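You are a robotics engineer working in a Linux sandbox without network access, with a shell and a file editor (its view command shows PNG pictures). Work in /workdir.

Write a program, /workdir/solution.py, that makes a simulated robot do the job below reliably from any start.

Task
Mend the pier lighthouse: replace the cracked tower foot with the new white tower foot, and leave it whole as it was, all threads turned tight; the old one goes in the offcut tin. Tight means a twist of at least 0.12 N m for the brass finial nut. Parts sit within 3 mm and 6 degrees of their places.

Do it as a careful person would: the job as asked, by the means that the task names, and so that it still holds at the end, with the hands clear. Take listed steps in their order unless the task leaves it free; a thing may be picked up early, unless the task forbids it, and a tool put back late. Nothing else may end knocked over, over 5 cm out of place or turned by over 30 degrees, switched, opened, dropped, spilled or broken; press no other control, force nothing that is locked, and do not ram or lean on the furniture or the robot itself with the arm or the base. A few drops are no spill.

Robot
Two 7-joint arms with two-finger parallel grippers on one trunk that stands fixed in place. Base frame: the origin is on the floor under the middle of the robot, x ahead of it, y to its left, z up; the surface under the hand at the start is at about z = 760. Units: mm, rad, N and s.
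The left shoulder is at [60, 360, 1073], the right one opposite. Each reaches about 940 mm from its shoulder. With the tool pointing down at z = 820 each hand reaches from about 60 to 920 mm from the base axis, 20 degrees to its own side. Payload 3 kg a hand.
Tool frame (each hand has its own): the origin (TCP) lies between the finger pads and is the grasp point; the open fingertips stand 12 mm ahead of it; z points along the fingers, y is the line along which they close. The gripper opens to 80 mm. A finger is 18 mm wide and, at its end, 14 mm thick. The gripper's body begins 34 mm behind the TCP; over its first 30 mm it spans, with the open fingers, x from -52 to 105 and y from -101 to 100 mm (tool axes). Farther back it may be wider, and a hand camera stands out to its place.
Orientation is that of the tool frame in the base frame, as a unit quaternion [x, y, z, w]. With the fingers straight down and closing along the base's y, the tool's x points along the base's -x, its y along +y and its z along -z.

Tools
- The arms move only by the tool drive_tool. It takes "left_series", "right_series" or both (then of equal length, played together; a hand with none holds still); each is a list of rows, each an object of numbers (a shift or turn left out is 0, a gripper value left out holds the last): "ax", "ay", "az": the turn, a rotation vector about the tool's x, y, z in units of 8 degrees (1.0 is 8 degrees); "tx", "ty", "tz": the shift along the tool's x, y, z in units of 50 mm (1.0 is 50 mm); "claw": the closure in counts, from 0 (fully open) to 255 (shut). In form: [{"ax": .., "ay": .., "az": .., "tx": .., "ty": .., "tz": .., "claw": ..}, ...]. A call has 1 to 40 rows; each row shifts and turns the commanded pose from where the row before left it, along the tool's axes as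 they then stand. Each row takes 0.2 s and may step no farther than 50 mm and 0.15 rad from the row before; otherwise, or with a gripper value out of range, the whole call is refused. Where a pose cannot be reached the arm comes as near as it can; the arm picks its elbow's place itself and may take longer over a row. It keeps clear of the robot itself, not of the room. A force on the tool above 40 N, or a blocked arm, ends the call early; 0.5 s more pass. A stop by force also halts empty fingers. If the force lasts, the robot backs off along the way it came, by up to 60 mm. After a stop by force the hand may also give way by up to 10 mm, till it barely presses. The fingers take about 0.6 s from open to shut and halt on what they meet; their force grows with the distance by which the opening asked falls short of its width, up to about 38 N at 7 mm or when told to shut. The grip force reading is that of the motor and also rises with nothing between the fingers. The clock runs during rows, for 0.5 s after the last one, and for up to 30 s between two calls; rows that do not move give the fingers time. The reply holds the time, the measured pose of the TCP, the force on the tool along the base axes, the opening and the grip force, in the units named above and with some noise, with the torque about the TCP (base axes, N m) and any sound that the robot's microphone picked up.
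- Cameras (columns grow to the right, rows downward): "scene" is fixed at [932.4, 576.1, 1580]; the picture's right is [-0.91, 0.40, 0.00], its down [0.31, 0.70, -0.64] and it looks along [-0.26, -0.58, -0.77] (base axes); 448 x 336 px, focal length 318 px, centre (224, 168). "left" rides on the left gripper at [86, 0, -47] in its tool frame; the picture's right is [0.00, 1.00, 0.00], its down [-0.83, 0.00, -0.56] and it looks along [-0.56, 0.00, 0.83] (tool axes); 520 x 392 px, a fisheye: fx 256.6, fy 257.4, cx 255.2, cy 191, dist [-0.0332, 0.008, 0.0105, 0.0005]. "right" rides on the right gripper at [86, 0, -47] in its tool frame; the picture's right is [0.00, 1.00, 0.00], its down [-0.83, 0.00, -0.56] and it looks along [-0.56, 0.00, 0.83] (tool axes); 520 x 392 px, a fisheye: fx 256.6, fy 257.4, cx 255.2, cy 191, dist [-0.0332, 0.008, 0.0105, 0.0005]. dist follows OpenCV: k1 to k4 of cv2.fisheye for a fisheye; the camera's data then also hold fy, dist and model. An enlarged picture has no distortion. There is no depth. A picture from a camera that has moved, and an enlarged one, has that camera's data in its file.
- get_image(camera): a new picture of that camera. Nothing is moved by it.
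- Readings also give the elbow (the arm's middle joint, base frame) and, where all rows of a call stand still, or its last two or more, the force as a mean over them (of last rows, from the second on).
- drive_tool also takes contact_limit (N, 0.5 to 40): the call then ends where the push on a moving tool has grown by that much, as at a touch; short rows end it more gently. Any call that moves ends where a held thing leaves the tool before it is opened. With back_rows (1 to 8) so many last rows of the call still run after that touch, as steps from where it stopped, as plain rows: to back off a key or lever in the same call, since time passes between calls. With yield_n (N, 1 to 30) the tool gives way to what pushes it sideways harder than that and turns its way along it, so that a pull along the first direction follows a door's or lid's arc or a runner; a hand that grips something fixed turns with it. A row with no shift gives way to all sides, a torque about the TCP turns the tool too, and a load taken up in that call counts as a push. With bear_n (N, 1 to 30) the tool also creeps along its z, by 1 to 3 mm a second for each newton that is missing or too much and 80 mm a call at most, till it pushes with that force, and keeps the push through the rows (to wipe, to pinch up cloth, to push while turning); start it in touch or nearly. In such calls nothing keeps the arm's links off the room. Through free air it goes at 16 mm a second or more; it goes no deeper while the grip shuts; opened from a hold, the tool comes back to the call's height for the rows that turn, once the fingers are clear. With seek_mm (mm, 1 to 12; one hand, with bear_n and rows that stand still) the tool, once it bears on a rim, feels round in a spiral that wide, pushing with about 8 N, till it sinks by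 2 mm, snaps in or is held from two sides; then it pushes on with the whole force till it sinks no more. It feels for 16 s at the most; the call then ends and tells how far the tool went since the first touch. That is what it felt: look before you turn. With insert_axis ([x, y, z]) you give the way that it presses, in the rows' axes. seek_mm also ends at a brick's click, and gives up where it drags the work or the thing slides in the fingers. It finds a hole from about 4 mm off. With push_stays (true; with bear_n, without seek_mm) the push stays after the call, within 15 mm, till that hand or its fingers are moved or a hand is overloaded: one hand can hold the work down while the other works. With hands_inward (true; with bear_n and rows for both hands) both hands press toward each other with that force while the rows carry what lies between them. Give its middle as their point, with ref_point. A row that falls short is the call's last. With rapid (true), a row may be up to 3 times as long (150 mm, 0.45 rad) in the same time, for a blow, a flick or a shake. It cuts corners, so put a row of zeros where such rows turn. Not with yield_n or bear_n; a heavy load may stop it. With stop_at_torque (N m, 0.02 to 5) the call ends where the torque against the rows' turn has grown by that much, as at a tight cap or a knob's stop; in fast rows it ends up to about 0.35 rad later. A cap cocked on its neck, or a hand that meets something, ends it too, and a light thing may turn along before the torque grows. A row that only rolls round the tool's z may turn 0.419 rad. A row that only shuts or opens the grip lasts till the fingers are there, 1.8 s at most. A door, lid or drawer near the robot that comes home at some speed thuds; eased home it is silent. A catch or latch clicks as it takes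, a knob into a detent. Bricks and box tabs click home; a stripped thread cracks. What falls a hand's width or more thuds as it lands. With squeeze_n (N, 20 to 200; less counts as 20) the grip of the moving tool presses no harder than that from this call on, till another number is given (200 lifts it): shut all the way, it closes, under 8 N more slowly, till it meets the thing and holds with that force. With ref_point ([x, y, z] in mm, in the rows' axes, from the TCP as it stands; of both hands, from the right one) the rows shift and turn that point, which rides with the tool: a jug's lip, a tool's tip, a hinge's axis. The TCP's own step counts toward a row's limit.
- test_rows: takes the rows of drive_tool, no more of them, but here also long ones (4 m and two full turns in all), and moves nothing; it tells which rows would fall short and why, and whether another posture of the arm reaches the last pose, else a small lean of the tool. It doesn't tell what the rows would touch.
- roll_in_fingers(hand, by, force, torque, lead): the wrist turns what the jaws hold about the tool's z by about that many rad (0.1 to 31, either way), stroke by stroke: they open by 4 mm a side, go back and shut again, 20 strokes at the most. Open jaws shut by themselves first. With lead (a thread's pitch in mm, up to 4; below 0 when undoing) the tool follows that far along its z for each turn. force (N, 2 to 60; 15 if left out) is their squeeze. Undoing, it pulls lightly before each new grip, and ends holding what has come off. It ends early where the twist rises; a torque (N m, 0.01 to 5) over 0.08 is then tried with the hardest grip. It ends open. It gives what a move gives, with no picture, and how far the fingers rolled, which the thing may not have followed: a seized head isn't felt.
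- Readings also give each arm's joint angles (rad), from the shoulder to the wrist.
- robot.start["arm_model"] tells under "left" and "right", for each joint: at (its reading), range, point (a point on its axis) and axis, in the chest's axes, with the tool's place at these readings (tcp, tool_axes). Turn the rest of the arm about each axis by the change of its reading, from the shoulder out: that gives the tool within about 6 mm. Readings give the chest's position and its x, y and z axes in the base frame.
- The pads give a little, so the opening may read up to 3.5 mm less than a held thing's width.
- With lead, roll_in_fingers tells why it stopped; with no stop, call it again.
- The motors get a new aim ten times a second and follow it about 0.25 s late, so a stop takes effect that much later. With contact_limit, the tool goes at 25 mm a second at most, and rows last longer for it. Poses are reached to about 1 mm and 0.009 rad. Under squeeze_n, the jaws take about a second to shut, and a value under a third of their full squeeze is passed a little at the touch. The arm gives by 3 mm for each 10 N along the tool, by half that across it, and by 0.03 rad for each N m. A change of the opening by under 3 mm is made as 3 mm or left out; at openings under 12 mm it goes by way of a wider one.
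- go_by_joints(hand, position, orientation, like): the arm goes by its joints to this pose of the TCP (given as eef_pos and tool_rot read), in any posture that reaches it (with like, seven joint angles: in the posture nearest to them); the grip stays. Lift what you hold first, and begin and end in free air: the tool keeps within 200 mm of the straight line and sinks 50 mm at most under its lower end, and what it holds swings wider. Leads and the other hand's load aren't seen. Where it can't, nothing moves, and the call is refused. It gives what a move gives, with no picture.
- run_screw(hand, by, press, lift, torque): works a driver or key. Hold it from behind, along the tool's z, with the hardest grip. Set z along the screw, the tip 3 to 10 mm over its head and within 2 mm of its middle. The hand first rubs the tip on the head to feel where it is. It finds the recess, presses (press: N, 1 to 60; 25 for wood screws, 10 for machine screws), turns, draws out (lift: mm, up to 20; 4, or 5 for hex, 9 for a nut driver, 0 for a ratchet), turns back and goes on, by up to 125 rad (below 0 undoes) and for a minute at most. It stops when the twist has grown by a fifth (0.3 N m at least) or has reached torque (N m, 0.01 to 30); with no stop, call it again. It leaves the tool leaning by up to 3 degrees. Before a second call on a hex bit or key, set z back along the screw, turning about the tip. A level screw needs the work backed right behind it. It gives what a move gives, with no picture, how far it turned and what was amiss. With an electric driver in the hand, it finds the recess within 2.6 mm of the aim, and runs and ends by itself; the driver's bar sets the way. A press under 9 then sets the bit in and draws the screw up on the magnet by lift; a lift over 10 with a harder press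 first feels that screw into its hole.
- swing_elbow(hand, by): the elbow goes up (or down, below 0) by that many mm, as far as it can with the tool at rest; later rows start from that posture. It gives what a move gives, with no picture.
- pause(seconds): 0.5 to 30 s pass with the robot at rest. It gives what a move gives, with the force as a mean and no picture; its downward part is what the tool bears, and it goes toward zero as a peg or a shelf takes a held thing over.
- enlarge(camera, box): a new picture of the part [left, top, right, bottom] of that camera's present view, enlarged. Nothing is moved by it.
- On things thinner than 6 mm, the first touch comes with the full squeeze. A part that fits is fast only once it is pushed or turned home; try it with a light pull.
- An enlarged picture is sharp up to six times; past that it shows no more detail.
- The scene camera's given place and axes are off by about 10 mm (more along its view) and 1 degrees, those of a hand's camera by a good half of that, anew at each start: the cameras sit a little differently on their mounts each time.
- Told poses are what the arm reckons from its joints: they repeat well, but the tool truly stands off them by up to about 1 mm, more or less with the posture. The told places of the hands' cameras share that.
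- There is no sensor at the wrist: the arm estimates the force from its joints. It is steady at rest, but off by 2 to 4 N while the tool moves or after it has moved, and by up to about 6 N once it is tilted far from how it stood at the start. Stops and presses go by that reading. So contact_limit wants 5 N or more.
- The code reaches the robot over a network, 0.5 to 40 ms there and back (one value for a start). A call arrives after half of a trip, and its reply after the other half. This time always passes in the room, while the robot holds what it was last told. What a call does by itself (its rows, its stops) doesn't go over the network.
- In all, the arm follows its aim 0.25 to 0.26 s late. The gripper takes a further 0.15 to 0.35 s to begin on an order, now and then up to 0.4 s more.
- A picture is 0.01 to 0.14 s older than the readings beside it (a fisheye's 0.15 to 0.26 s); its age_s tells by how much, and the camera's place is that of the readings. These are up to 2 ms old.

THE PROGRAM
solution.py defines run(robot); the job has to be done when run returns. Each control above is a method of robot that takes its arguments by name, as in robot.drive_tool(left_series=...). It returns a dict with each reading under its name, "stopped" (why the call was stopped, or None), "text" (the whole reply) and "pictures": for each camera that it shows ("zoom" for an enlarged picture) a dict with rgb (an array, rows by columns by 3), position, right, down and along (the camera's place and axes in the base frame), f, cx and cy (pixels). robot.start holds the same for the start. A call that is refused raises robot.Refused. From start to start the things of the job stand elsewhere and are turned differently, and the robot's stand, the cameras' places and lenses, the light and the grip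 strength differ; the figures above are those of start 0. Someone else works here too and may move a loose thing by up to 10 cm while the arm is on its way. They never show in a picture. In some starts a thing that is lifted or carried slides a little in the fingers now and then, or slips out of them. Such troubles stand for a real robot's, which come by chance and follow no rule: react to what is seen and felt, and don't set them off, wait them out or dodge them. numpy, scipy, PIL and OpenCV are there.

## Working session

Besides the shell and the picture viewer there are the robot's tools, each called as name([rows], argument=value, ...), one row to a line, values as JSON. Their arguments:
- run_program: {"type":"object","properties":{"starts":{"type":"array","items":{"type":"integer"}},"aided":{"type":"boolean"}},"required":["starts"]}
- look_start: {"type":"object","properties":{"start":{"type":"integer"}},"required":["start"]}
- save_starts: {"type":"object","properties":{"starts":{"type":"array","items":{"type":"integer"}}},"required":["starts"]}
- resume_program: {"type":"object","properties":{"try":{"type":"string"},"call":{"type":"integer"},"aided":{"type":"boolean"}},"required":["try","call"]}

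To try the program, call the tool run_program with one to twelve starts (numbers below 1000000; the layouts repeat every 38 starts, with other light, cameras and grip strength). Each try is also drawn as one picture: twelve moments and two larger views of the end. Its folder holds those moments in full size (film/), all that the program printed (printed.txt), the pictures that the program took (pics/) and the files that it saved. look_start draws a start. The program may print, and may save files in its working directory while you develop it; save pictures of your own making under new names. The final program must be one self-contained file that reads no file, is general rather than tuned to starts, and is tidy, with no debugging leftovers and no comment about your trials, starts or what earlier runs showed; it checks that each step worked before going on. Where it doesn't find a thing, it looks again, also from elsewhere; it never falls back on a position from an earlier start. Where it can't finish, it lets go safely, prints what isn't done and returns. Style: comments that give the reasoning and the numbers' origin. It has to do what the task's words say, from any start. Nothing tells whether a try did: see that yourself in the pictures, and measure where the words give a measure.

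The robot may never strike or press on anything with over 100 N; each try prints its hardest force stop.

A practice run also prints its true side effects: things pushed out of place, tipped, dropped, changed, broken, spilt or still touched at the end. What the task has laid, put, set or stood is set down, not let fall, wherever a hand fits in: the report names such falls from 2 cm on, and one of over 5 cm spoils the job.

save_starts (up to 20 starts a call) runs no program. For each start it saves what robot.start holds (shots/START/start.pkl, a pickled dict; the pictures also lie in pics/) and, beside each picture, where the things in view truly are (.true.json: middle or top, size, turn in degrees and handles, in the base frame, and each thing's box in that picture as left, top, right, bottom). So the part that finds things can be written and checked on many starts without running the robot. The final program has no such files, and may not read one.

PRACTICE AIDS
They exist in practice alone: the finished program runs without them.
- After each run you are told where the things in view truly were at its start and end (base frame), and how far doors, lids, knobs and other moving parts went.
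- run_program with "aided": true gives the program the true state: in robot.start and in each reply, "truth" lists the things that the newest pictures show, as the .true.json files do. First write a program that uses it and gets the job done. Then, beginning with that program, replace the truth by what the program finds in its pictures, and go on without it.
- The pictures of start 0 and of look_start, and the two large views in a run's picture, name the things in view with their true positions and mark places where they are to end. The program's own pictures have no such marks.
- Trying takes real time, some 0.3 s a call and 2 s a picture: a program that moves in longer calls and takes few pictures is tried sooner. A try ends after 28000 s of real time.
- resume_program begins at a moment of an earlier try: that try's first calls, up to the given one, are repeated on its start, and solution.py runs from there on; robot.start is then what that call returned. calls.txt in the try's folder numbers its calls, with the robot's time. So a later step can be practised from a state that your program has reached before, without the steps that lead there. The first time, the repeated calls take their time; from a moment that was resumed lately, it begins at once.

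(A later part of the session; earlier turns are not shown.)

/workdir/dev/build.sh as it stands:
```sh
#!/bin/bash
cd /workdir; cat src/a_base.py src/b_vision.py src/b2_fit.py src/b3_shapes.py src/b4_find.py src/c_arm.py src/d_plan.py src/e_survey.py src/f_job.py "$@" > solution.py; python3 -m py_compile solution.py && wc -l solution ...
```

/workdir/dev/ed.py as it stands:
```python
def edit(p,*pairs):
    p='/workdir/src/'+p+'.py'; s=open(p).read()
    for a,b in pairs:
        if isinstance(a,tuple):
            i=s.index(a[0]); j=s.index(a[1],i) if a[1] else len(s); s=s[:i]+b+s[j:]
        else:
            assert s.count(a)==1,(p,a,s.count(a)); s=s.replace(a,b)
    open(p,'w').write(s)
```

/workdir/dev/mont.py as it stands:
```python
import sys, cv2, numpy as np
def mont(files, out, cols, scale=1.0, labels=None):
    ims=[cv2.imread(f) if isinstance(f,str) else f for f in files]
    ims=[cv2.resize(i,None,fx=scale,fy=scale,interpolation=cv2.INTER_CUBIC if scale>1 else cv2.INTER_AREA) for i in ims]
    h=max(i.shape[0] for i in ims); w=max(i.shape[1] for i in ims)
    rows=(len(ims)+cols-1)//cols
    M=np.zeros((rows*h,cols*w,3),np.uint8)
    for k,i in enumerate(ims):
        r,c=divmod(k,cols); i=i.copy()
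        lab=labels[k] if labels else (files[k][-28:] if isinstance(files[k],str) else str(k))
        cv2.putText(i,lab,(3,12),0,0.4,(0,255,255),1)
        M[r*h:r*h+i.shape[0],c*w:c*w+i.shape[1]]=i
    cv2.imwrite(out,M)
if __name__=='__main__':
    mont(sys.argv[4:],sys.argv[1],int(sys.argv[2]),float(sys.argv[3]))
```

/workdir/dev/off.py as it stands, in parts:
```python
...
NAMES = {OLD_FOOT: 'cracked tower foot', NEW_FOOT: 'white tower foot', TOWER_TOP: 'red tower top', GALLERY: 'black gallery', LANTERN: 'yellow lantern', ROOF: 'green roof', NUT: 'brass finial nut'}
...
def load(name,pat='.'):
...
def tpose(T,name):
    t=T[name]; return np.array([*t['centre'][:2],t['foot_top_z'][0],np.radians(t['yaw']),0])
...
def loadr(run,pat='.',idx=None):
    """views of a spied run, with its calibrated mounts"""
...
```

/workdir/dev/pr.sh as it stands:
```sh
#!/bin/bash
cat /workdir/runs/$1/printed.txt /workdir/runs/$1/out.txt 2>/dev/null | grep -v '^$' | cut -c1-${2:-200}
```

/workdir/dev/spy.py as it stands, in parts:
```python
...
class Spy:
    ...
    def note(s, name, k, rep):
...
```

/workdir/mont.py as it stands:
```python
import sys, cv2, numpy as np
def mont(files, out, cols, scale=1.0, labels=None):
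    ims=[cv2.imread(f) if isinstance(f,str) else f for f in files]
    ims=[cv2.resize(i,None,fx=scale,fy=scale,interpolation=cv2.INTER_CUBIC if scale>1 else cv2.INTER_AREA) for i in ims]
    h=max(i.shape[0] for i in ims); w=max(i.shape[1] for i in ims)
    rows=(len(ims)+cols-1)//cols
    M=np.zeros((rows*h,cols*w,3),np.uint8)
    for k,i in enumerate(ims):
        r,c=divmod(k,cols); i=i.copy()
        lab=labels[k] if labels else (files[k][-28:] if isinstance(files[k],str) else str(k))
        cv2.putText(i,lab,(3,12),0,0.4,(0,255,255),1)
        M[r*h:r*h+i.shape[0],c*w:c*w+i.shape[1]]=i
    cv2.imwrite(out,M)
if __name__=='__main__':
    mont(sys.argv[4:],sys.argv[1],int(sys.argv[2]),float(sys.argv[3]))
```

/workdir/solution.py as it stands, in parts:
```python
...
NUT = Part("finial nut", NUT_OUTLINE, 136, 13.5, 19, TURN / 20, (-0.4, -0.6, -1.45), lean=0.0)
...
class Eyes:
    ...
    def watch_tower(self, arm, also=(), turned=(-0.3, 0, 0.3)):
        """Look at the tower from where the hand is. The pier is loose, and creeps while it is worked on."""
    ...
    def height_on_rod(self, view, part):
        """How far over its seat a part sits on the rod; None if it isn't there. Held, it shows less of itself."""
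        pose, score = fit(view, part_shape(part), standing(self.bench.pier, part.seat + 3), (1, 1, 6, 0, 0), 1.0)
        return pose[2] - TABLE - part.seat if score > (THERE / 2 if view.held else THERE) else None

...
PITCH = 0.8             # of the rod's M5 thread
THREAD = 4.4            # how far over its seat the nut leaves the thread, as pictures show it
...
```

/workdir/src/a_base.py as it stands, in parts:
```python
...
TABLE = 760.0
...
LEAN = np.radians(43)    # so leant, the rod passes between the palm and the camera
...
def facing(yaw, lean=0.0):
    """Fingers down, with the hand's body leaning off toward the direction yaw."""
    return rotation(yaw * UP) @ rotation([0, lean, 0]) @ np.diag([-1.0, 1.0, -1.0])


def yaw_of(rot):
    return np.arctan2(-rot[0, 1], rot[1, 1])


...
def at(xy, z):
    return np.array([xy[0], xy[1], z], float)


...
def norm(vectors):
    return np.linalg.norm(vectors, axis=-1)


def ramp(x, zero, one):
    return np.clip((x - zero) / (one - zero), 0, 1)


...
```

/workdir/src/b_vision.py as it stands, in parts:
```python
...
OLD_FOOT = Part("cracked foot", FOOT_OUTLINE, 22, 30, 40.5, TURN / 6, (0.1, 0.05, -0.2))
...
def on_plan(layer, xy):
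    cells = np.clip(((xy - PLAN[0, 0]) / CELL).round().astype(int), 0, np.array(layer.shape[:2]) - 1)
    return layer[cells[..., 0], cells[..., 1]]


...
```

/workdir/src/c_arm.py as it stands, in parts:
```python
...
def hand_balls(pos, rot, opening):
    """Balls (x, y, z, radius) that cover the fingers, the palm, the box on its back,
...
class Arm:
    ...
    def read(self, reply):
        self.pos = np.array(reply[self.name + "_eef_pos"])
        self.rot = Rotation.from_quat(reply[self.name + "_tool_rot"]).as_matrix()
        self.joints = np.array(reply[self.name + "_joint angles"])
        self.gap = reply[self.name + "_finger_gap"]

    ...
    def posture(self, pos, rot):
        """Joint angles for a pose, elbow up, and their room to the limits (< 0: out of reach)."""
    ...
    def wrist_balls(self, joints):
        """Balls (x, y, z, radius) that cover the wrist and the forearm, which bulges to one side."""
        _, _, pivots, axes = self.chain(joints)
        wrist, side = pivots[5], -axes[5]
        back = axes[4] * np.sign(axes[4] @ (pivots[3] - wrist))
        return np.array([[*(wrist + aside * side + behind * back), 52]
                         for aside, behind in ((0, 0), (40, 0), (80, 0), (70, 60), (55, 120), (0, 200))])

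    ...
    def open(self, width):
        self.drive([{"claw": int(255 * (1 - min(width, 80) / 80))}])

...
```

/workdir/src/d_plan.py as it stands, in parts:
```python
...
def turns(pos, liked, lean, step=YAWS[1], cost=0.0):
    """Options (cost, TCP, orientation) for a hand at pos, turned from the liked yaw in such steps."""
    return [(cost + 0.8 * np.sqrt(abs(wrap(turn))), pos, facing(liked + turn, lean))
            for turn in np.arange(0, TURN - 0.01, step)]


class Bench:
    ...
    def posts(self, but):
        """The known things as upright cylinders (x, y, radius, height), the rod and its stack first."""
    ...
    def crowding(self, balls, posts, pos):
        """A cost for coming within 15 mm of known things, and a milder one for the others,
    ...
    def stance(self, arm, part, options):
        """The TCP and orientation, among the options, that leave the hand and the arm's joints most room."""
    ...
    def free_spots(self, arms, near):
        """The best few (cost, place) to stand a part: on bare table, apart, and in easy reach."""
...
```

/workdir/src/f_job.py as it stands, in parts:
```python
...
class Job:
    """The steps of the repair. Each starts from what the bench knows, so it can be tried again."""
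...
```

```bash
cd /workdir && cat > /tmp/q.py <<'E'
import pickle,sys,numpy as np
np.set_printoptions(precision=1,suppress=True,linewidth=200)
for r,ii in (('026_start321',(313,315)),('026_start341',(336,338))):
    L=pickle.load(open(f'runs/{r}/log.pkl','rb'))
    for i in ii: print(L[i][1]['text'][:900],'\n')
    tr=L[-1][3]
    for n,t in tr.items():
        c=t.get('centre')
        if c and abs(c[0]-600)<200 and abs(c[1]+50)<250: print(n,c,t.get('size'),t.get('yaw'),t.get('foot_top_z'))
E
python3 /tmp/q.py | cut -c1-460 | head -120; dev/pr.sh 026_start341 | grep "at discard"; dev/pr.sh 026_start304 | grep "at discard"; ls runs/026_start321/film
```

```text
time: 463.1
left_eef_pos: [658.8, -97.3, 801.7]
left_tool_rot: [0.807, -0.464, 0.316, 0.184]
left_ft_force: [-1.7, 2.1, 0.9]
left_ft_torque: [0.13, 0.02, -0.03]
left_finger_gap: 55.0
left_grasp_force: 0.1
left_joint angles: [0.269, 0.974, 0.553, 1.616, 1.005, -0.063, 1.522]
left_elbow: [338.1, 238.0, 1192.9]
right_eef_pos: [399.2, -431.8, 1098.4]
right_tool_rot: [0.001, 1.0, 0.0, 0.002]
right_ft_force: [-0.5, -0.1, -0.5]
right_ft_torque: [-0.01, 0.07, -0.01]
right_finger_gap: 50.4
right_grasp_force: 0.2
right_joint angles: [-0.572, -0.696, 0.316, 2.613, 0.216, 1.206, -0.401]
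right_elbow: [-46.1, -260.9, 1366.1]
left joints allow a turn about the tool's z of: [6.283, -0.698]
chest position: [-0.1, 0.1, 1073.0]
chest axes: [[1.0, 0.0, 0.0], [0.0, 1.0, 0.0], [0.0, 0.0, 1.0]]
stopped in row 6 (left hand): the force on the tool changed by as much as was asked; the commanded pose now lies on t 

time: 464.9
left_eef_pos: [659.1, -97.5, 800.9]
left_tool_rot: [0.806, -0.465, 0.318, 0.182]
left_ft_force: [-1.0, 1.6, -0.2]
left_ft_torque: [0.02, 0.14, -0.1]
left_finger_gap: 55.0
left_grasp_force: 0.0
left_joint angles: [0.267, 0.979, 0.56, 1.614, 1.007, -0.073, 1.511]
left_elbow: [338.8, 238.0, 1191.2]
right_eef_pos: [399.3, -431.7, 1098.4]
right_tool_rot: [0.001, 1.0, 0.0, 0.002]
right_ft_force: [0.2, 0.1, -1.1]
right_ft_torque: [-0.07, 0.12, -0.03]
right_finger_gap: 50.4
right_grasp_force: 0.1
right_joint angles: [-0.572, -0.696, 0.318, 2.613, 0.216, 1.206, -0.401]
right_elbow: [-46.1, -260.9, 1366.1]
left joints allow a turn about the tool's z of: [6.283, -0.698]
chest position: [0.0, 0.2, 1073.0]
chest axes: [[1.0, 0.0, -0.0001], [0.0, 1.0, -0.0001], [0.0001, 0.0001, 1.0]]
stopped in row 3 (left hand): the force on the tool changed by as much as was asked; the commanded pose now 

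model pier [787.0, -187.0, 832.0] [130.0, 64.0, 145.0] 145.0 [760.0, 905.0]
white tower foot [787.0, -187.0, 800.0] [44.0, 44.0, 36.0] 84.0 [782.0, 818.0]
red tower top [787.0, -187.0, 833.0] [37.0, 37.0, 30.0] 130.0 [818.0, 848.0]
black gallery [787.0, -187.0, 856.0] [46.0, 46.0, 16.0] 145.0 [848.0, 863.0]
yellow lantern [786.0, -187.0, 869.0] [26.0, 26.0, 24.0] 141.0 [857.0, 881.0]
green roof [787.0, -187.0, 888.0] [34.0, 34.0, 15.0] 146.0 [881.0, 896.0]
brass finial nut [787.0, -187.0, 906.0] [20.0, 20.0, 20.0] -142.0 [896.0, 916.0]
tiny swept-wing attack jet [555.0, -278.0, 786.0] [30.0, 24.0, 10.0] 89.0 [781.0, 791.0]
model aircraft carrier [463.0, -205.0, 856.0] [563.0, 175.0, 144.0] 91.0 [784.0, 928.0]
aircraft sprue [576.0, -256.0, 778.0] [147.0, 92.0, 37.0] 90.0 [759.0, 798.0]
tiny wide-winged bomber [552.0, -220.0, 788.0] [39.0, 20.0, 9.0] 90.0 [784.0, 793.0]
long dark runner [569.0, -284.0, 765.0] [66.0, 4.0, 3.0] 90.0 [763.0, 766.0]
tiny folded-wing radar plane [595.0, -203.0, 772.0] [20.0, 15.0, 9.0] 90.0 [768.0, 776.0]
tiny narrow delta jet [603.0, -236.0, 769.0] [15.0, 24.0, 10.0] 90.0 [763.0, 774.0]
ship nameplate [534.0, -207.0, 786.0] [85.0, 19.0, 12.0] 90.0 [780.0, 792.0]
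tiny short-winged fighter [602.0, -274.0, 768.0] [19.0, 23.0, 10.0] 90.0 [763.0, 773.0]
dark runner with a middle pin [563.0, -195.0, 765.0] [45.0, 6.0, 4.0] 90.0 [763.0, 767.0]
sprue stub [592.0, -165.0, 762.0] [11.0, 9.0, 3.0] 90.0 [760.0, 763.0]
tiny tow tractor [603.0, -135.0, 763.0] [4.0, 5.0, 7.0] 90.0 [760.0, 767.0]
wooden display base [449.0, -219.0, 775.0] [633.0, 209.0, 30.0] 90.0 [760.0, 790.0]
dark runner with a side branch [588.0, -255.0, 762.0] [45.0, 7.0, 4.0] 90.0 [760.0, 764.0]
plain dark runner [577.0, -249.0, 765.0] [41.0, 3.0, 3.0] 90.0 [763.0, 766.0]
model submarine [480.0, -15.0, 859.0] [150.0, 24.0, 34.0] 94.0 [839.0, 879.0]
sprue corner [603.0, -63.0, 762.0] [36.0, 15.0, 3.0] 90.0 [760.0, 763.0]
short thin dark sprue rod [602.0, -27.0, 764.0] [16.0, 2.0, 2.0] 90.0 [763.0, 765.0]
thin dark sprue rod [608.0, 15.0, 764.0] [23.0, 3.0, 2.0] 90.0 [763.0, 765.0]
long light runner with a long branch [603.0, 14.0, 765.0] [103.0, 22.0, 4.0] 90.0 [763.0, 767.0]
short light pinned offcut [600.0, 0.0, 764.0] [20.0, 5.0, 3.0] 90.0 [763.0, 766.0]
short dark pinned offcut [563.0, -25.0, 764.0] [15.0, 5.0, 2.0] 90.0 [763.0, 765.0]
plain light sprue rod [571.0, 59.0, 764.0] [31.0, 3.0, 3.0] 90.0 [763.0, 765.0]
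light runner with three pins [582.0, 45.0, 765.0] [47.0, 8.0, 4.0] 90.0 [763.0, 767.0]
booklet cover [636.0, 70.0, 763.0] None None None
instruction booklet [636.0, 70.0, 761.0] [210.0, 148.0, 2.0] 89.0 [760.0, 762.0]
stubby thick light offcut [610.0, 38.0, 765.0] [18.0, 6.0, 4.0] 90.0 [763.0, 767.0]
time: 503.4
left_eef_pos: [635.7, -142.2, 813.2]
left_tool_rot: [0.662, -0.655, 0.255, 0.261]
left_ft_force: [-2.2, 2.2, -0.5]
left_ft_torque: [-0.18, -0.35, 0.09]
left_finger_gap: 55.0
left_grasp_force: 0.2
left_joint angles: [0.414, 0.925, 0.323, 1.51, 0.899, 0.469, 1.375]
left_elbow: [323.7, 216.0, 1201.1]
right_eef_pos: [399.9, -432.8, 1098.3]
right_tool_rot: [-0.001, 1.0, 0.004, -0.001]
right_ft_force: [-0.5, -0.5, 0.9]
right_ft_torque: [0.09, -0.08, -0.03]
right_finger_gap: 79.5
right_grasp_force: 0.1
right_joint angles: [-0.548, -0.682, 0.293, 2.606, 0.202, 1.208, -0.394]
right_elbow: [-45.0, -267.9, 1367.9]
left joints allow a turn about the tool's z of: [6.109, -0.698]
chest position: [-0.1, -0.1, 1073.0]
chest axes: [[1.0, 0.0, 0.0001], [0.0, 1.0, 0.0], [-0.0001, 0.0, 1.0]]
stopped in row 4 (left hand): the force on the tool changed by as much as was asked; the commanded pose n 

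time: 505.3
left_eef_pos: [635.6, -142.2, 814.6]
left_tool_rot: [0.659, -0.657, 0.26, 0.26]
left_ft_force: [-2.9, 0.5, 1.4]
left_ft_torque: [0.01, -0.28, 0.35]
left_finger_gap: 55.0
left_grasp_force: 0.0
left_joint angles: [0.407, 0.923, 0.333, 1.515, 0.906, 0.461, 1.356]
left_elbow: [323.9, 217.0, 1201.0]
right_eef_pos: [399.8, -432.7, 1098.3]
right_tool_rot: [-0.001, 1.0, 0.004, -0.001]
right_ft_force: [0.1, -0.5, 1.3]
right_ft_torque: [0.06, 0.07, -0.12]
right_finger_gap: 79.5
right_grasp_force: 0.0
right_joint angles: [-0.548, -0.682, 0.293, 2.606, 0.202, 1.208, -0.394]
right_elbow: [-45.0, -267.9, 1367.9]
left joints allow a turn about the tool's z of: [6.109, -0.873]
chest position: [-0.1, -0.1, 1073.0]
chest axes: [[1.0, 0.0, 0.0001], [0.0, 1.0, 0.0], [-0.0001, 0.0, 1.0]]
275 408.3 at discard/take/take/lift_off/approach:cracked foot [ 802. -139.  812.] -90 j4 1.30
290 436.5 at discard/take/park/approach:cracked foot [ 680. -100.  790.] 135 j4 1.74
304 462.8 at discard/take/pick/grasp/approach:cracked foot [ 681. -100.  790.] 120 j4 1.58
331 499.4 at discard/take/pick/grasp/approach:cracked foot [ 638. -142.  790.] 90 j4 1.52
363 541.8 at discard/take/pick/grasp/approach:cracked foot [ 639. -142.  790.] 75 j4 1.39
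377 561.3 at discard/approach:cracked foot [851. 310. 790.] 175 j4 1.74
275 407.0 at discard/take/take/lift_off/approach:cracked foot [ 762. -168.  812.] -90 j4 1.54
290 437.6 at discard/take/park/approach:cracked foot [780.  40. 790.] -165 j4 1.25
305 467.4 at discard/take/pick/grasp/approach:cracked foot [779.  39. 790.] -165 j4 1.44
315 481.3 at discard/approach:cracked foot [850. 310. 790.] 176 j4 1.72
00_0s.png
01_50s.png
02_88s.png
03_128s.png
04_181s.png
05_255s.png
06_320s.png
07_442s.png
08_607s.png
09_758s.png
10_890s.png
11_999s.png
```

```bash
cd /workdir && sed -n 1,60p dev/off.py
```

```text
# offline helpers
import pickle,glob,re,sys,time,numpy as np,cv2
sys.path.insert(0,'/workdir/dev')
np.set_printoptions(precision=2,suppress=True,linewidth=200)
import types
S=types.ModuleType('S'); sys.modules['S']=S
exec(compile(''.join(open(f).read() for f in ['/workdir/src/a_base.py','/workdir/src/b_vision.py']+sorted(glob.glob('/workdir/src/b[0-9]*.py'))+sorted(glob.glob('/workdir/src/[c-z]*.py'))),'all','exec'),S.__dict__)
globals().update({k:v for k,v in S.__dict__.items() if not k.startswith('__')})
from mont import mont
NAMES = {OLD_FOOT: 'cracked tower foot', NEW_FOOT: 'white tower foot', TOWER_TOP: 'red tower top', GALLERY: 'black gallery', LANTERN: 'yellow lantern', ROOF: 'green roof', NUT: 'brass finial nut'}
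BYNAME={p.name:p for p in NAMES}
class FakeArm:
    def __init__(s,name): s.name=name; s.mount=np.zeros(6); s.held=None
    read=Arm.read
def load(name,pat='.'):
    arms={h:FakeArm(h) for h in('left','right')}; out=[]
    for i,tag,rep,last,T in pickle.load(open('/workdir/data/%s.pkl'%name,'rb')):
        if not re.search(pat,tag): continue
        for c,p in rep['pictures'].items():
            a=None
            if c!='scene':
                a=arms[min(arms,key=lambda h:norm(np.array(p['position'])-last[h+'_eef_pos']))]; a.read(last)
                if norm(a.pos-p['position'])>130: a=None
            v=View(p,a); v.tag,v.i,v.T,v.cam=tag,i,T,c; out.append(v)
    return arms,out
RUNS=[f.split('/')[-1][:-4] for f in sorted(glob.glob('/workdir/data/*_start*.pkl'))]
def draw(view,items,scale=1.5,im=None):
    if im is None: im=cv2.resize(view.rgb.astype(np.uint8)[...,::-1],None,fx=scale,fy=scale,interpolation=cv2.INTER_CUBIC)
    for k,(shape,pose) in enumerate(items):
        for u in view.project(placed(shape.seen(view,pose)[:,0],pose)):
            cv2.circle(im,tuple((((u+.5)*scale-.5)*16).astype(int).tolist()),14,[(255,0,255),(0,255,255),(255,255,0)][k%3],-1,cv2.LINE_AA,4)
    return im
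def tpose(T,name):
    t=T[name]; return np.array([*t['centre'][:2],t['foot_top_z'][0],np.radians(t['yaw']),0])
ALL=[OLD_FOOT,TOWER_TOP,GALLERY,LANTERN,ROOF,NUT]; NEW=[NEW_FOOT]+ALL[1:]
def loadc(name,pat):
    arms,V=load(name,pat); arms['right'].mount=pickle.load(open('/workdir/data/mounts10.pkl','rb'))[name]; return arms,V
def stats(name,E,sc=None):
    E=np.array(E); print('%-22s n=%3d'%(name,len(E)),'mean',E.mean(0),'sd',E.std(0),'max',abs(E).max(0),*(['score',np.percentile(sc,[0,10,50])] if sc else []))
def bias(v): return np.r_[v.pos+v.rot@CAMERA-v.lens['position'],0,0]
def loadr(run,pat='.',idx=None):
    """views of a spied run, with its calibrated mounts"""
    arms={h:FakeArm(h) for h in('left','right')}; out=[]
    for m in re.finditer(r'calibrated (\w+) \[([^\]]*)\]',''.join(open(f).read() for f in glob.glob('/workdir/runs/%s/[po]*.txt'%run))): arms[m[1]].mount=np.array(m[2].split(),float)
    for i,(tag,rep,last,T,call,args) in enumerate(pickle.load(open('/workdir/runs/%s/log.pkl'%run,'rb'))):
        if call not in('enlarge','get_image') or not re.search(pat,tag) or (idx and i not in idx): continue
        for c,p in rep['pictures'].items():
            a=arms.get(args['camera'])
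            if a: a.read(last)
            v=View(p,a); v.tag,v.i,v.T,v.cam,v.run=tag,i,T,c,run; v.part=BYNAME.get(tag.split(':')[1]); out.append(v)
    return out
def crop(v,items,centre,size=300,scale=1.5):
    u=v.project(centre[None])[0]*scale; return cv2.getRectSubPix(draw(v,items,scale),(size,size),(float(u[0]),float(u[1])))
```

View /workdir/runs/026_start321/film/07_442s.png

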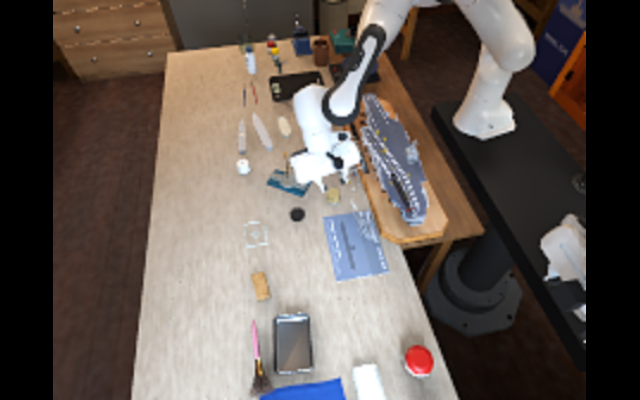

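```bash
cd /workdir/dev && cat > q2.py <<'E'
from off import *
class R: pass
def setup(run,upto):
    L=pickle.load(open(f'/workdir/runs/{run}/log.pkl','rb'))
    r=R(); r.start=L[0][1]
    job=Job(r); b=job.bench
    for v in job.first_views: b.note(v)
    for v in loadr(run):
        if v.i<upto and v.lens.get('model')=='fisheye': b.note(v)
    T=L[upto][3]
    b.pier=tpose(T,'model pier'); b.tin=tpose(T,'offcut tin')
    b.stack=[p for p in NAMES if norm(tpose(T,NAMES[p])[:2]-b.pier[:2])<5]
    b.places={p:tpose(T,NAMES[p]) for p in NAMES if p not in b.stack}
    return job,L
if __name__=='__main__':
  ims=[]
  for run,upto in (('026_start321',310),('026_start341',333)):
    job,L=setup(run,upto); b=job.bench; arm=job.arms[1]
    pos=at(b.places[OLD_FOOT],790); posts=b.posts(OLD_FOOT)
    print(run,pos,[ (x,round(float(on_plan(b.free,np.array([x,pos[1]]))))) for x in range(480,680,20)])
    for yaw in range(0,360,15):
        rot=facing(np.radians(yaw),LEAN); j,room=arm.posture(pos,rot)
        if room>0: print(yaw,'crowd %.2f room %.2f'%(b.crowding(hand_balls(pos,rot,55),posts,pos),room), '%.2f'%(6*ramp(room,.6,0)**2), '%.2f'%(3*b.crowding(arm.wrist_balls(j),posts,pos)))
    im=cv2.applyColorMap(np.clip(128+b.free*1.2,0,255).astype(np.uint8),cv2.COLORMAP_JET); im[abs(b.free)<2.5]=0
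    ims.append(im)
  cv2.imwrite('/workdir/v/a.png',np.vstack(ims))
E
export OMP_NUM_THREADS=1 OPENBLAS_NUM_THREADS=1; python3 q2.py
```

```text
026_start321 [661. -97. 790.] [(480, -92), (500, -72), (520, -52), (540, -32), (560, -12), (580, 10), (600, 9), (620, 13), (640, 28), (660, 41)]
45 crowd 3.00 room 0.34 1.14 0.00
60 crowd 3.00 room 0.63 0.00 0.00
75 crowd 3.00 room 0.73 0.00 3.21
90 crowd 3.00 room 0.79 0.00 3.86
105 crowd 3.00 room 0.82 0.00 0.00
120 crowd 3.00 room 0.79 0.00 0.00
135 crowd 3.00 room 0.28 1.67 9.00
150 crowd 3.00 room 0.29 1.55 9.00
165 crowd 3.00 room 0.77 0.00 7.18
180 crowd 3.00 room 0.82 0.00 9.00
195 crowd 3.00 room 0.79 0.00 9.00
210 crowd 1.15 room 0.73 0.00 9.00
225 crowd 0.59 room 0.63 0.00 9.00
240 crowd 0.00 room 0.36 0.95 9.00
026_start341 [ 638. -142.  790.] [(480, -118), (500, -98), (520, -78), (540, -60), (560, -44), (580, -31), (600, -19), (620, -7), (640, 4), (660, 6)]
45 crowd 0.36 room 0.32 1.33 0.00
60 crowd 1.44 room 0.62 0.00 0.00
75 crowd 1.92 room 0.72 0.00 0.00
90 crowd 3.00 room 0.77 0.00 0.00
105 crowd 3.00 room 0.79 0.00 2.88
120 crowd 3.00 room 0.74 0.00 5.73
135 crowd 3.00 room 0.31 1.43 9.00
150 crowd 3.00 room 0.35 1.03 9.00
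165 crowd 3.00 room 0.79 0.00 9.00
180 crowd 3.00 room 0.79 0.00 9.00
195 crowd 3.00 room 0.75 0.00 9.00
210 crowd 3.00 room 0.68 0.00 9.00
225 crowd 3.21 room 0.55 0.05 9.00
```

View /workdir/v/a.png

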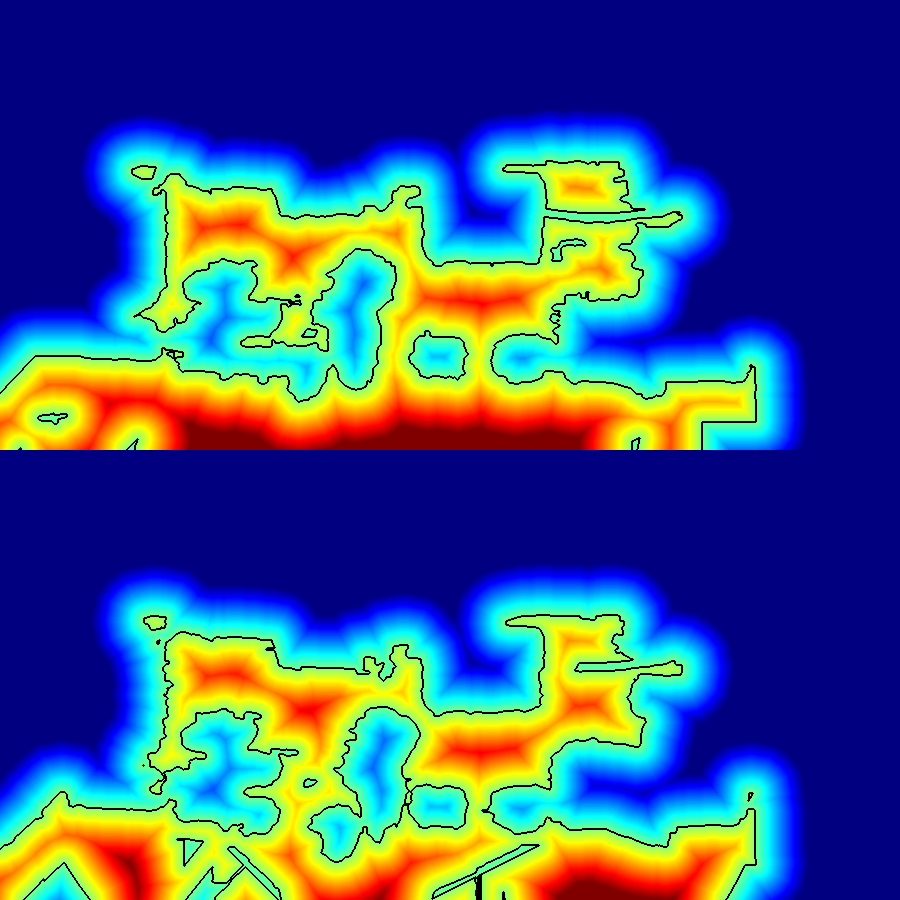

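```bash
cd /workdir/dev && python3 - <<'E'
from ed import edit
edit('d_plan',
 ("        cost = 20 * ramp(on_plan(self.free, spots), 50, 10) ** 2 + norm(spots - near[:2]) / 250\n",
  "        room = 50 if len(arms) == 1 else 80     # at a hand-over, hands come from two sides\n        cost = 20 * ramp(on_plan(self.free, spots), room, 10) ** 2 + norm(spots - near[:2]) / 250\n"))
E
cat > q3.py <<'E'
from q2 import *
import os
for d in sorted(glob.glob('/workdir/runs/02[0-9]_*')):
    run=d.split('/')[-1]
    txt=''.join(open(f).read() for f in glob.glob(d+'/[po]*.txt'))
    for m in re.finditer(r'(\d+) +[\d.]+ at (\S*take/park/approach):(.*?) \[([^\]]*)\]',txt):
        if not os.path.exists(d+'/log.pkl'): continue
        try: job,L=setup(run,int(m[1])-8)
        except Exception as e: print(run,'err',e); continue
        b=job.bench; part=BYNAME[m[3]]; b.places.pop(part,None); b.stack=[]
        arm=job.arms[0]; options=[]
        for cost,spot in b.free_spots(job.arms,b.pier): options+=turns(at(spot,TABLE+part.grip),-1.5,LEAN,cost=cost)
        pos,rot=b.stance(arm,part,options); p2,r2=b.stance(job.arms[1],part,turns(pos,-1.5,LEAN))
        print(run,m[2],m[3],m[4],'->',pos,round(yaw_of(rot)*57.3),round(yaw_of(r2)*57.3),on_plan(b.free,pos[:2]))
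E
export OMP_NUM_THREADS=1 OPENBLAS_NUM_THREADS=1; python3 q3.py
```

```text
020_start0 discard/take/park/approach cracked foot 780.  40. 790. -> [800.  40. 790.] -161 94 64.725586
020_start113 discard/take/park/approach cracked foot  660. -140.  790. -> [800.  20. 790.] -161 94 71.968994
020_start17 discard/take/park/approach cracked foot 780.  20. 790. -> [800.  40. 790.] -101 94 74.69459
023_start113 discard/take/park/approach cracked foot  660. -140.  790. -> [800.  20. 790.] -161 94 71.968994
025_start227 discard/take/park/approach cracked foot  660. -100.  790. -> [800.  20. 790.] -146 94 76.7876
026_start304 discard/take/park/approach cracked foot 780.  40. 790. -> [800.  40. 790.] -161 -161 68.31939
026_start321 discard/take/park/approach cracked foot  660. -100.  790. -> [800.  20. 790.] -161 94 76.36279
026_start341 discard/take/park/approach cracked foot  680. -100.  790. -> [800.  20. 790.] -161 94 77.119385
```

```bash
cd /workdir && dev/pr.sh 026_start215 | grep -E "gallery|lantern"; cat > /tmp/q.py <<'E'
import pickle,sys,numpy as np
def w(a): return (a+180)%360-180
for r,n in (('026_start215','black gallery'),('026_start312','green roof'),('026_start219','red tower top'),('026_start304','black gallery'),('026_start321','yellow lantern')):
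    L=pickle.load(open(f'runs/{r}/log.pkl','rb'))
    print(r,n); prev=None
    for i,(tag,rep,last,tr,name,k) in enumerate(L):
        t=tr.get(n)
        if t and 'model pier' in tr:
            v=w(t['yaw']-tr['model pier']['yaw'])
            if prev is None or abs(v-prev)>1.5: print('  ',i,tag,v,t['yaw']); prev=v
E
python3 /tmp/q.py | cut -c1-200; grep -h END runs/02[3-6]_*/out.txt | sed 's/.*mod//' | tr '\n' ' '
```

```text
178 264.8 at take_off/take/lift_off/approach:lantern [ 435. -185.  880.] 0 j4 2.14
189 284.7 at take_off/park/approach:lantern [ 500. -360.  783.] 0 j4 2.00
201 300.2 at take_off/take/lift_off/approach:gallery [ 435. -185.  864.] 0 j4 2.13
212 319.9 at take_off/park/approach:gallery [360.   0. 776.] 0 j4 2.07
327 493.2 at put_on/take/pick/grasp/approach:gallery [361.   0. 776.] 60 j4 1.87
337 505.9 at put_on/thread/approach:gallery [ 435. -184.  864.] 60 j4 2.06
339 506.7 held gallery [-0.6   0.35 -1.08] tilt 2.3 (0) score 0.76
349 518.5 ON gallery [ 0.  0.  0. -8.  0.] mod -8 pier [ 434. -184.  760.   56.    0.]
354 528.8 at put_on/take/pick/grasp/approach:lantern [ 498. -359.  783.] 76 j4 2.32
364 540.3 at put_on/thread/approach:lantern [ 434. -184.  880.] 76 j4 2.16
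366 541.1 held lantern [ 0.4   0.52 -1.62] tilt -0.3 (0) score 0.83
376 552.4 ON lantern [0. 0. 0. 0. 0.] mod 0 pier [ 434. -184.  760.   56.    0.]
026_start215 black gallery
   0 : 0.0 -128.0
   346 put_on/thread:gallery -8.0 -132.0
026_start312 green roof
   0 : 0.0 -128.0
   165 take_off/park/approach:roof -15.0 -139.0
   418 put_on/thread/approach:roof 1.0 -123.0
   465 put_on/tighten/turn_nut:finial nut -1.0 -124.0
   473 put_on/tighten/grip_nut:finial nut 25.0 -99.0
026_start219 red tower top
   0 : 0.0 -121.0
   330 put_on/thread/approach:red tower top 15.0 -101.0
026_start304 black gallery
   0 : 0.0 135.0
   233 take_off/park/approach:gallery 148.0 -77.0
   235 take_off/park/approach:gallery -149.0 -14.0
   402 put_on/thread/approach:gallery 148.0 -77.0
   404 put_on/thread/approach:gallery 4.0 139.0
026_start321 yellow lantern
   0 : 0.0 145.0
   483 put_on/thread:lantern -2.0 143.0
   668 put_back/grip_nut: -4.0 141.0
 [0, -5, 2]  [-1, 0, 0]  [0, 0, -1]  [0, 0, 0]  [3, 0, 0]  [-1, 0, 0]  [-1, 0, 4]  [0, -2, 1]  [0, 0, 0]  [0, -4, -3]  [2, 0, 0]  [1, -1, -1]  [1, -8, 0]  [0, 0, 0]  [0, 4, 4]  [-1, -1, 1]  [-1, -1, -1]  [-1, -1, 2]  [0, 0, 0]  [-1, 0, -4]  [1, 0, 0] 
```

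```bash
cd /workdir && cat > /tmp/q.py <<'E'
import pickle,sys,numpy as np,glob
def w(a): return (a+180)%360-180
L=pickle.load(open(f'runs/026_start215/log.pkl','rb'))
for i in range(337,350):
    tag,rep,last,tr,name,k=L[i]; t=tr['black gallery']
    print(i,name,k,last['right_eef_pos'],last['right_finger_gap'],last['right_ft_force'],t['centre'],t['yaw'],t['tilt'],tr['model pier']['centre'],tr['model pier']['yaw'],bool(rep.get('stopped')))
# all threads: yaw change within the thread tag
for f in sorted(glob.glob('runs/02[356]_*/log.pkl')):
    L=pickle.load(open(f,'rb'))
    for n,p in (('black gallery','gallery'),('yellow lantern','lantern'),('white tower foot','new foot')):
        idx=[i for i,l in enumerate(L) if l[0]=='put_on/thread:'+p]
        if not idx: continue
        ys=[w(L[i][3][n]['yaw']-L[idx[0]][3][n]['yaw']) for i in idx+[idx[-1]+1,idx[-1]+2]]
        if max(map(abs,ys))>2.5: print(f[5:18],p,ys[:14])
E
python3 /tmp/q.py | cut -c1-220
```

```text
337 drive_tool {'right_series': 1, 'contact_limit': 18} [451.5, -155.7, 932.5] 45.2 [0.2, -3.6, 0.5] [451.0, -156.0, 925.0] -124.0 0 [434.0, -185.0, 832.0] -124.0 False
338 drive_tool {'right_series': 1} [451.5, -155.6, 932.6] 45.2 [0.2, -3.8, 0.6] [451.0, -156.0, 925.0] -124.0 0 [434.0, -185.0, 832.0] -124.0 False
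339 enlarge {'camera': 'right', 'box': [161, 168, 362, 369]} [451.5, -155.6, 932.6] 45.2 [0.2, -3.8, 0.6] [451.0, -156.0, 925.0] -124.0 0 [434.0, -185.0, 832.0] -124.0 False
340 drive_tool {'right_series': 1} [433.7, -185.4, 928.4] 45.2 [1.5, -2.8, 1.0] [434.0, -186.0, 920.0] -124.0 2 [434.0, -185.0, 832.0] -124.0 False
341 drive_tool {'right_series': 1} [434.4, -184.3, 923.3] 45.2 [-0.7, -1.5, 1.3] [434.0, -185.0, 916.0] -124.0 3 [434.0, -185.0, 832.0] -124.0 False
342 drive_tool {'right_series': 6, 'contact_limit': 9} [433.9, -185.2, 911.6] 45.2 [-0.8, -3.1, -1.0] [434.0, -186.0, 903.0] -124.0 3 [434.0, -185.0, 832.0] -124.0 False
343 drive_tool {'right_series': 11, 'contact_limit': 9} [434.6, -185.0, 863.7] 45.2 [-0.2, -2.0, 1.4] [435.0, -185.0, 856.0] -124.0 0 [434.0, -185.0, 832.0] -124.0 True
344 drive_tool {'right_series': 1} [434.3, -185.6, 865.6] 45.2 [0.2, -2.9, -0.2] [434.0, -186.0, 858.0] -124.0 0 [434.0, -185.0, 832.0] -124.0 False
345 drive_tool {'right_series': 2, 'contact_limit': 9} [434.2, -185.4, 863.6] 45.2 [1.3, -1.9, -0.1] [434.0, -186.0, 856.0] -124.0 0 [434.0, -185.0, 832.0] -124.0 True
346 drive_tool {'right_series': 1} [434.1, -185.5, 863.6] 61.2 [1.3, -1.9, -0.1] [434.0, -185.0, 856.0] -132.0 0 [434.0, -185.0, 832.0] -124.0 False
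347 drive_tool {'right_series': 4} [433.0, -185.4, 935.4] 61.2 [0.7, -2.8, 0.0] [434.0, -185.0, 856.0] -132.0 0 [434.0, -185.0, 832.0] -124.0 False
348 drive_tool {'right_series': 1} [432.9, -185.2, 935.1] 61.2 [0.7, -2.7, -0.2] [434.0, -185.0, 856.0] -132.0 0 [434.0, -185.0, 832.0] -124.0 False
349 enlarge {'camera': 'right', 'box': [198, 234, 322, 358]} [432.9, -185.2, 935.1] 61.2 [0.7, -2.7, -0.2] [434.0, -185.0, 856.0] -132.0 0 [434.0, -185.0, 832.0] -124.0 False
023_start9/lo gallery [0.0, 0.0, 0.0, 0.0, 0.0, 0.0, 4.0, 4.0, 4.0]
026_start215/ gallery [0.0, 0.0, 0.0, 0.0, 0.0, 0.0, -8.0, -8.0, -8.0]
```

```bash
cd /workdir/dev && python3 - <<'E'
from ed import edit
edit('f_job',
 ("THREAD = 4.4            # how far over its seat the nut leaves the thread, as pictures show it\n",
  "THREAD = 6 * PITCH      # the nut is held by six turns; pictures give its height to about 1 mm\n"),
 ("< THREAD + 3\n", "< 1.5 * THREAD\n"),
 ("> THREAD - 0.7\n", "> THREAD - 1\n"),
 ("< THREAD + 0.2:", "< THREAD:"),
 ("        height = self.eyes.height_on_rod(self.eyes.watch_tower(arm, turned=0.3 * np.arange(-3, 2)), NUT)\n",
  "        view = self.eyes.watch_tower(arm, turned=0.3 * np.arange(-3, 2))    # a tight nut takes the pier along\n        height = self.eyes.height_on_rod(view, NUT)\n"))
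edit('e_survey',
 ('''"""Look at the tower from where the hand is. The pier is loose, and creeps while it is worked on."""''',
  '''"""Look at the tower, and also at some more points, from where the hand is. The pier is loose:
        it creeps while it is worked on, and may have turned by about one of the given angles."""'''))
E
cd /workdir && dev/build.sh && awk 'length>120' solution.py; grep -n -i -E "\b(trial|runs?|starts|tries|debug|truth|open\(.*['\"])\b" solution.py; grep -n "print" solution.py; cp solution.py /workdir/dev/final_v1.py
```

```text
1352 solution.py
190:    so the light doesn't matter, and the grain, which runs all ways, cancels out."""
328:    """The match in the direction where it is worst: edges that all run one way prove nothing."""
1020:    """The steps of the repair. Each starts from what the bench knows, so it can be tried again."""
1285:        """Run the nut down by whole strokes while it is surely short of its seat, and then by feel.
1305:        raise Setback("the nut didn't run down to the roof")
1342:def run(robot):
1050:                print("Trying again: %s." % setback)
1350:            print("Stopped: %s. Not done: %s." % (trouble, ", ".join(words for words, _, _ in steps[done:])))
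1352:    print("The lighthouse is mended and the cracked foot is in the tin.")
```

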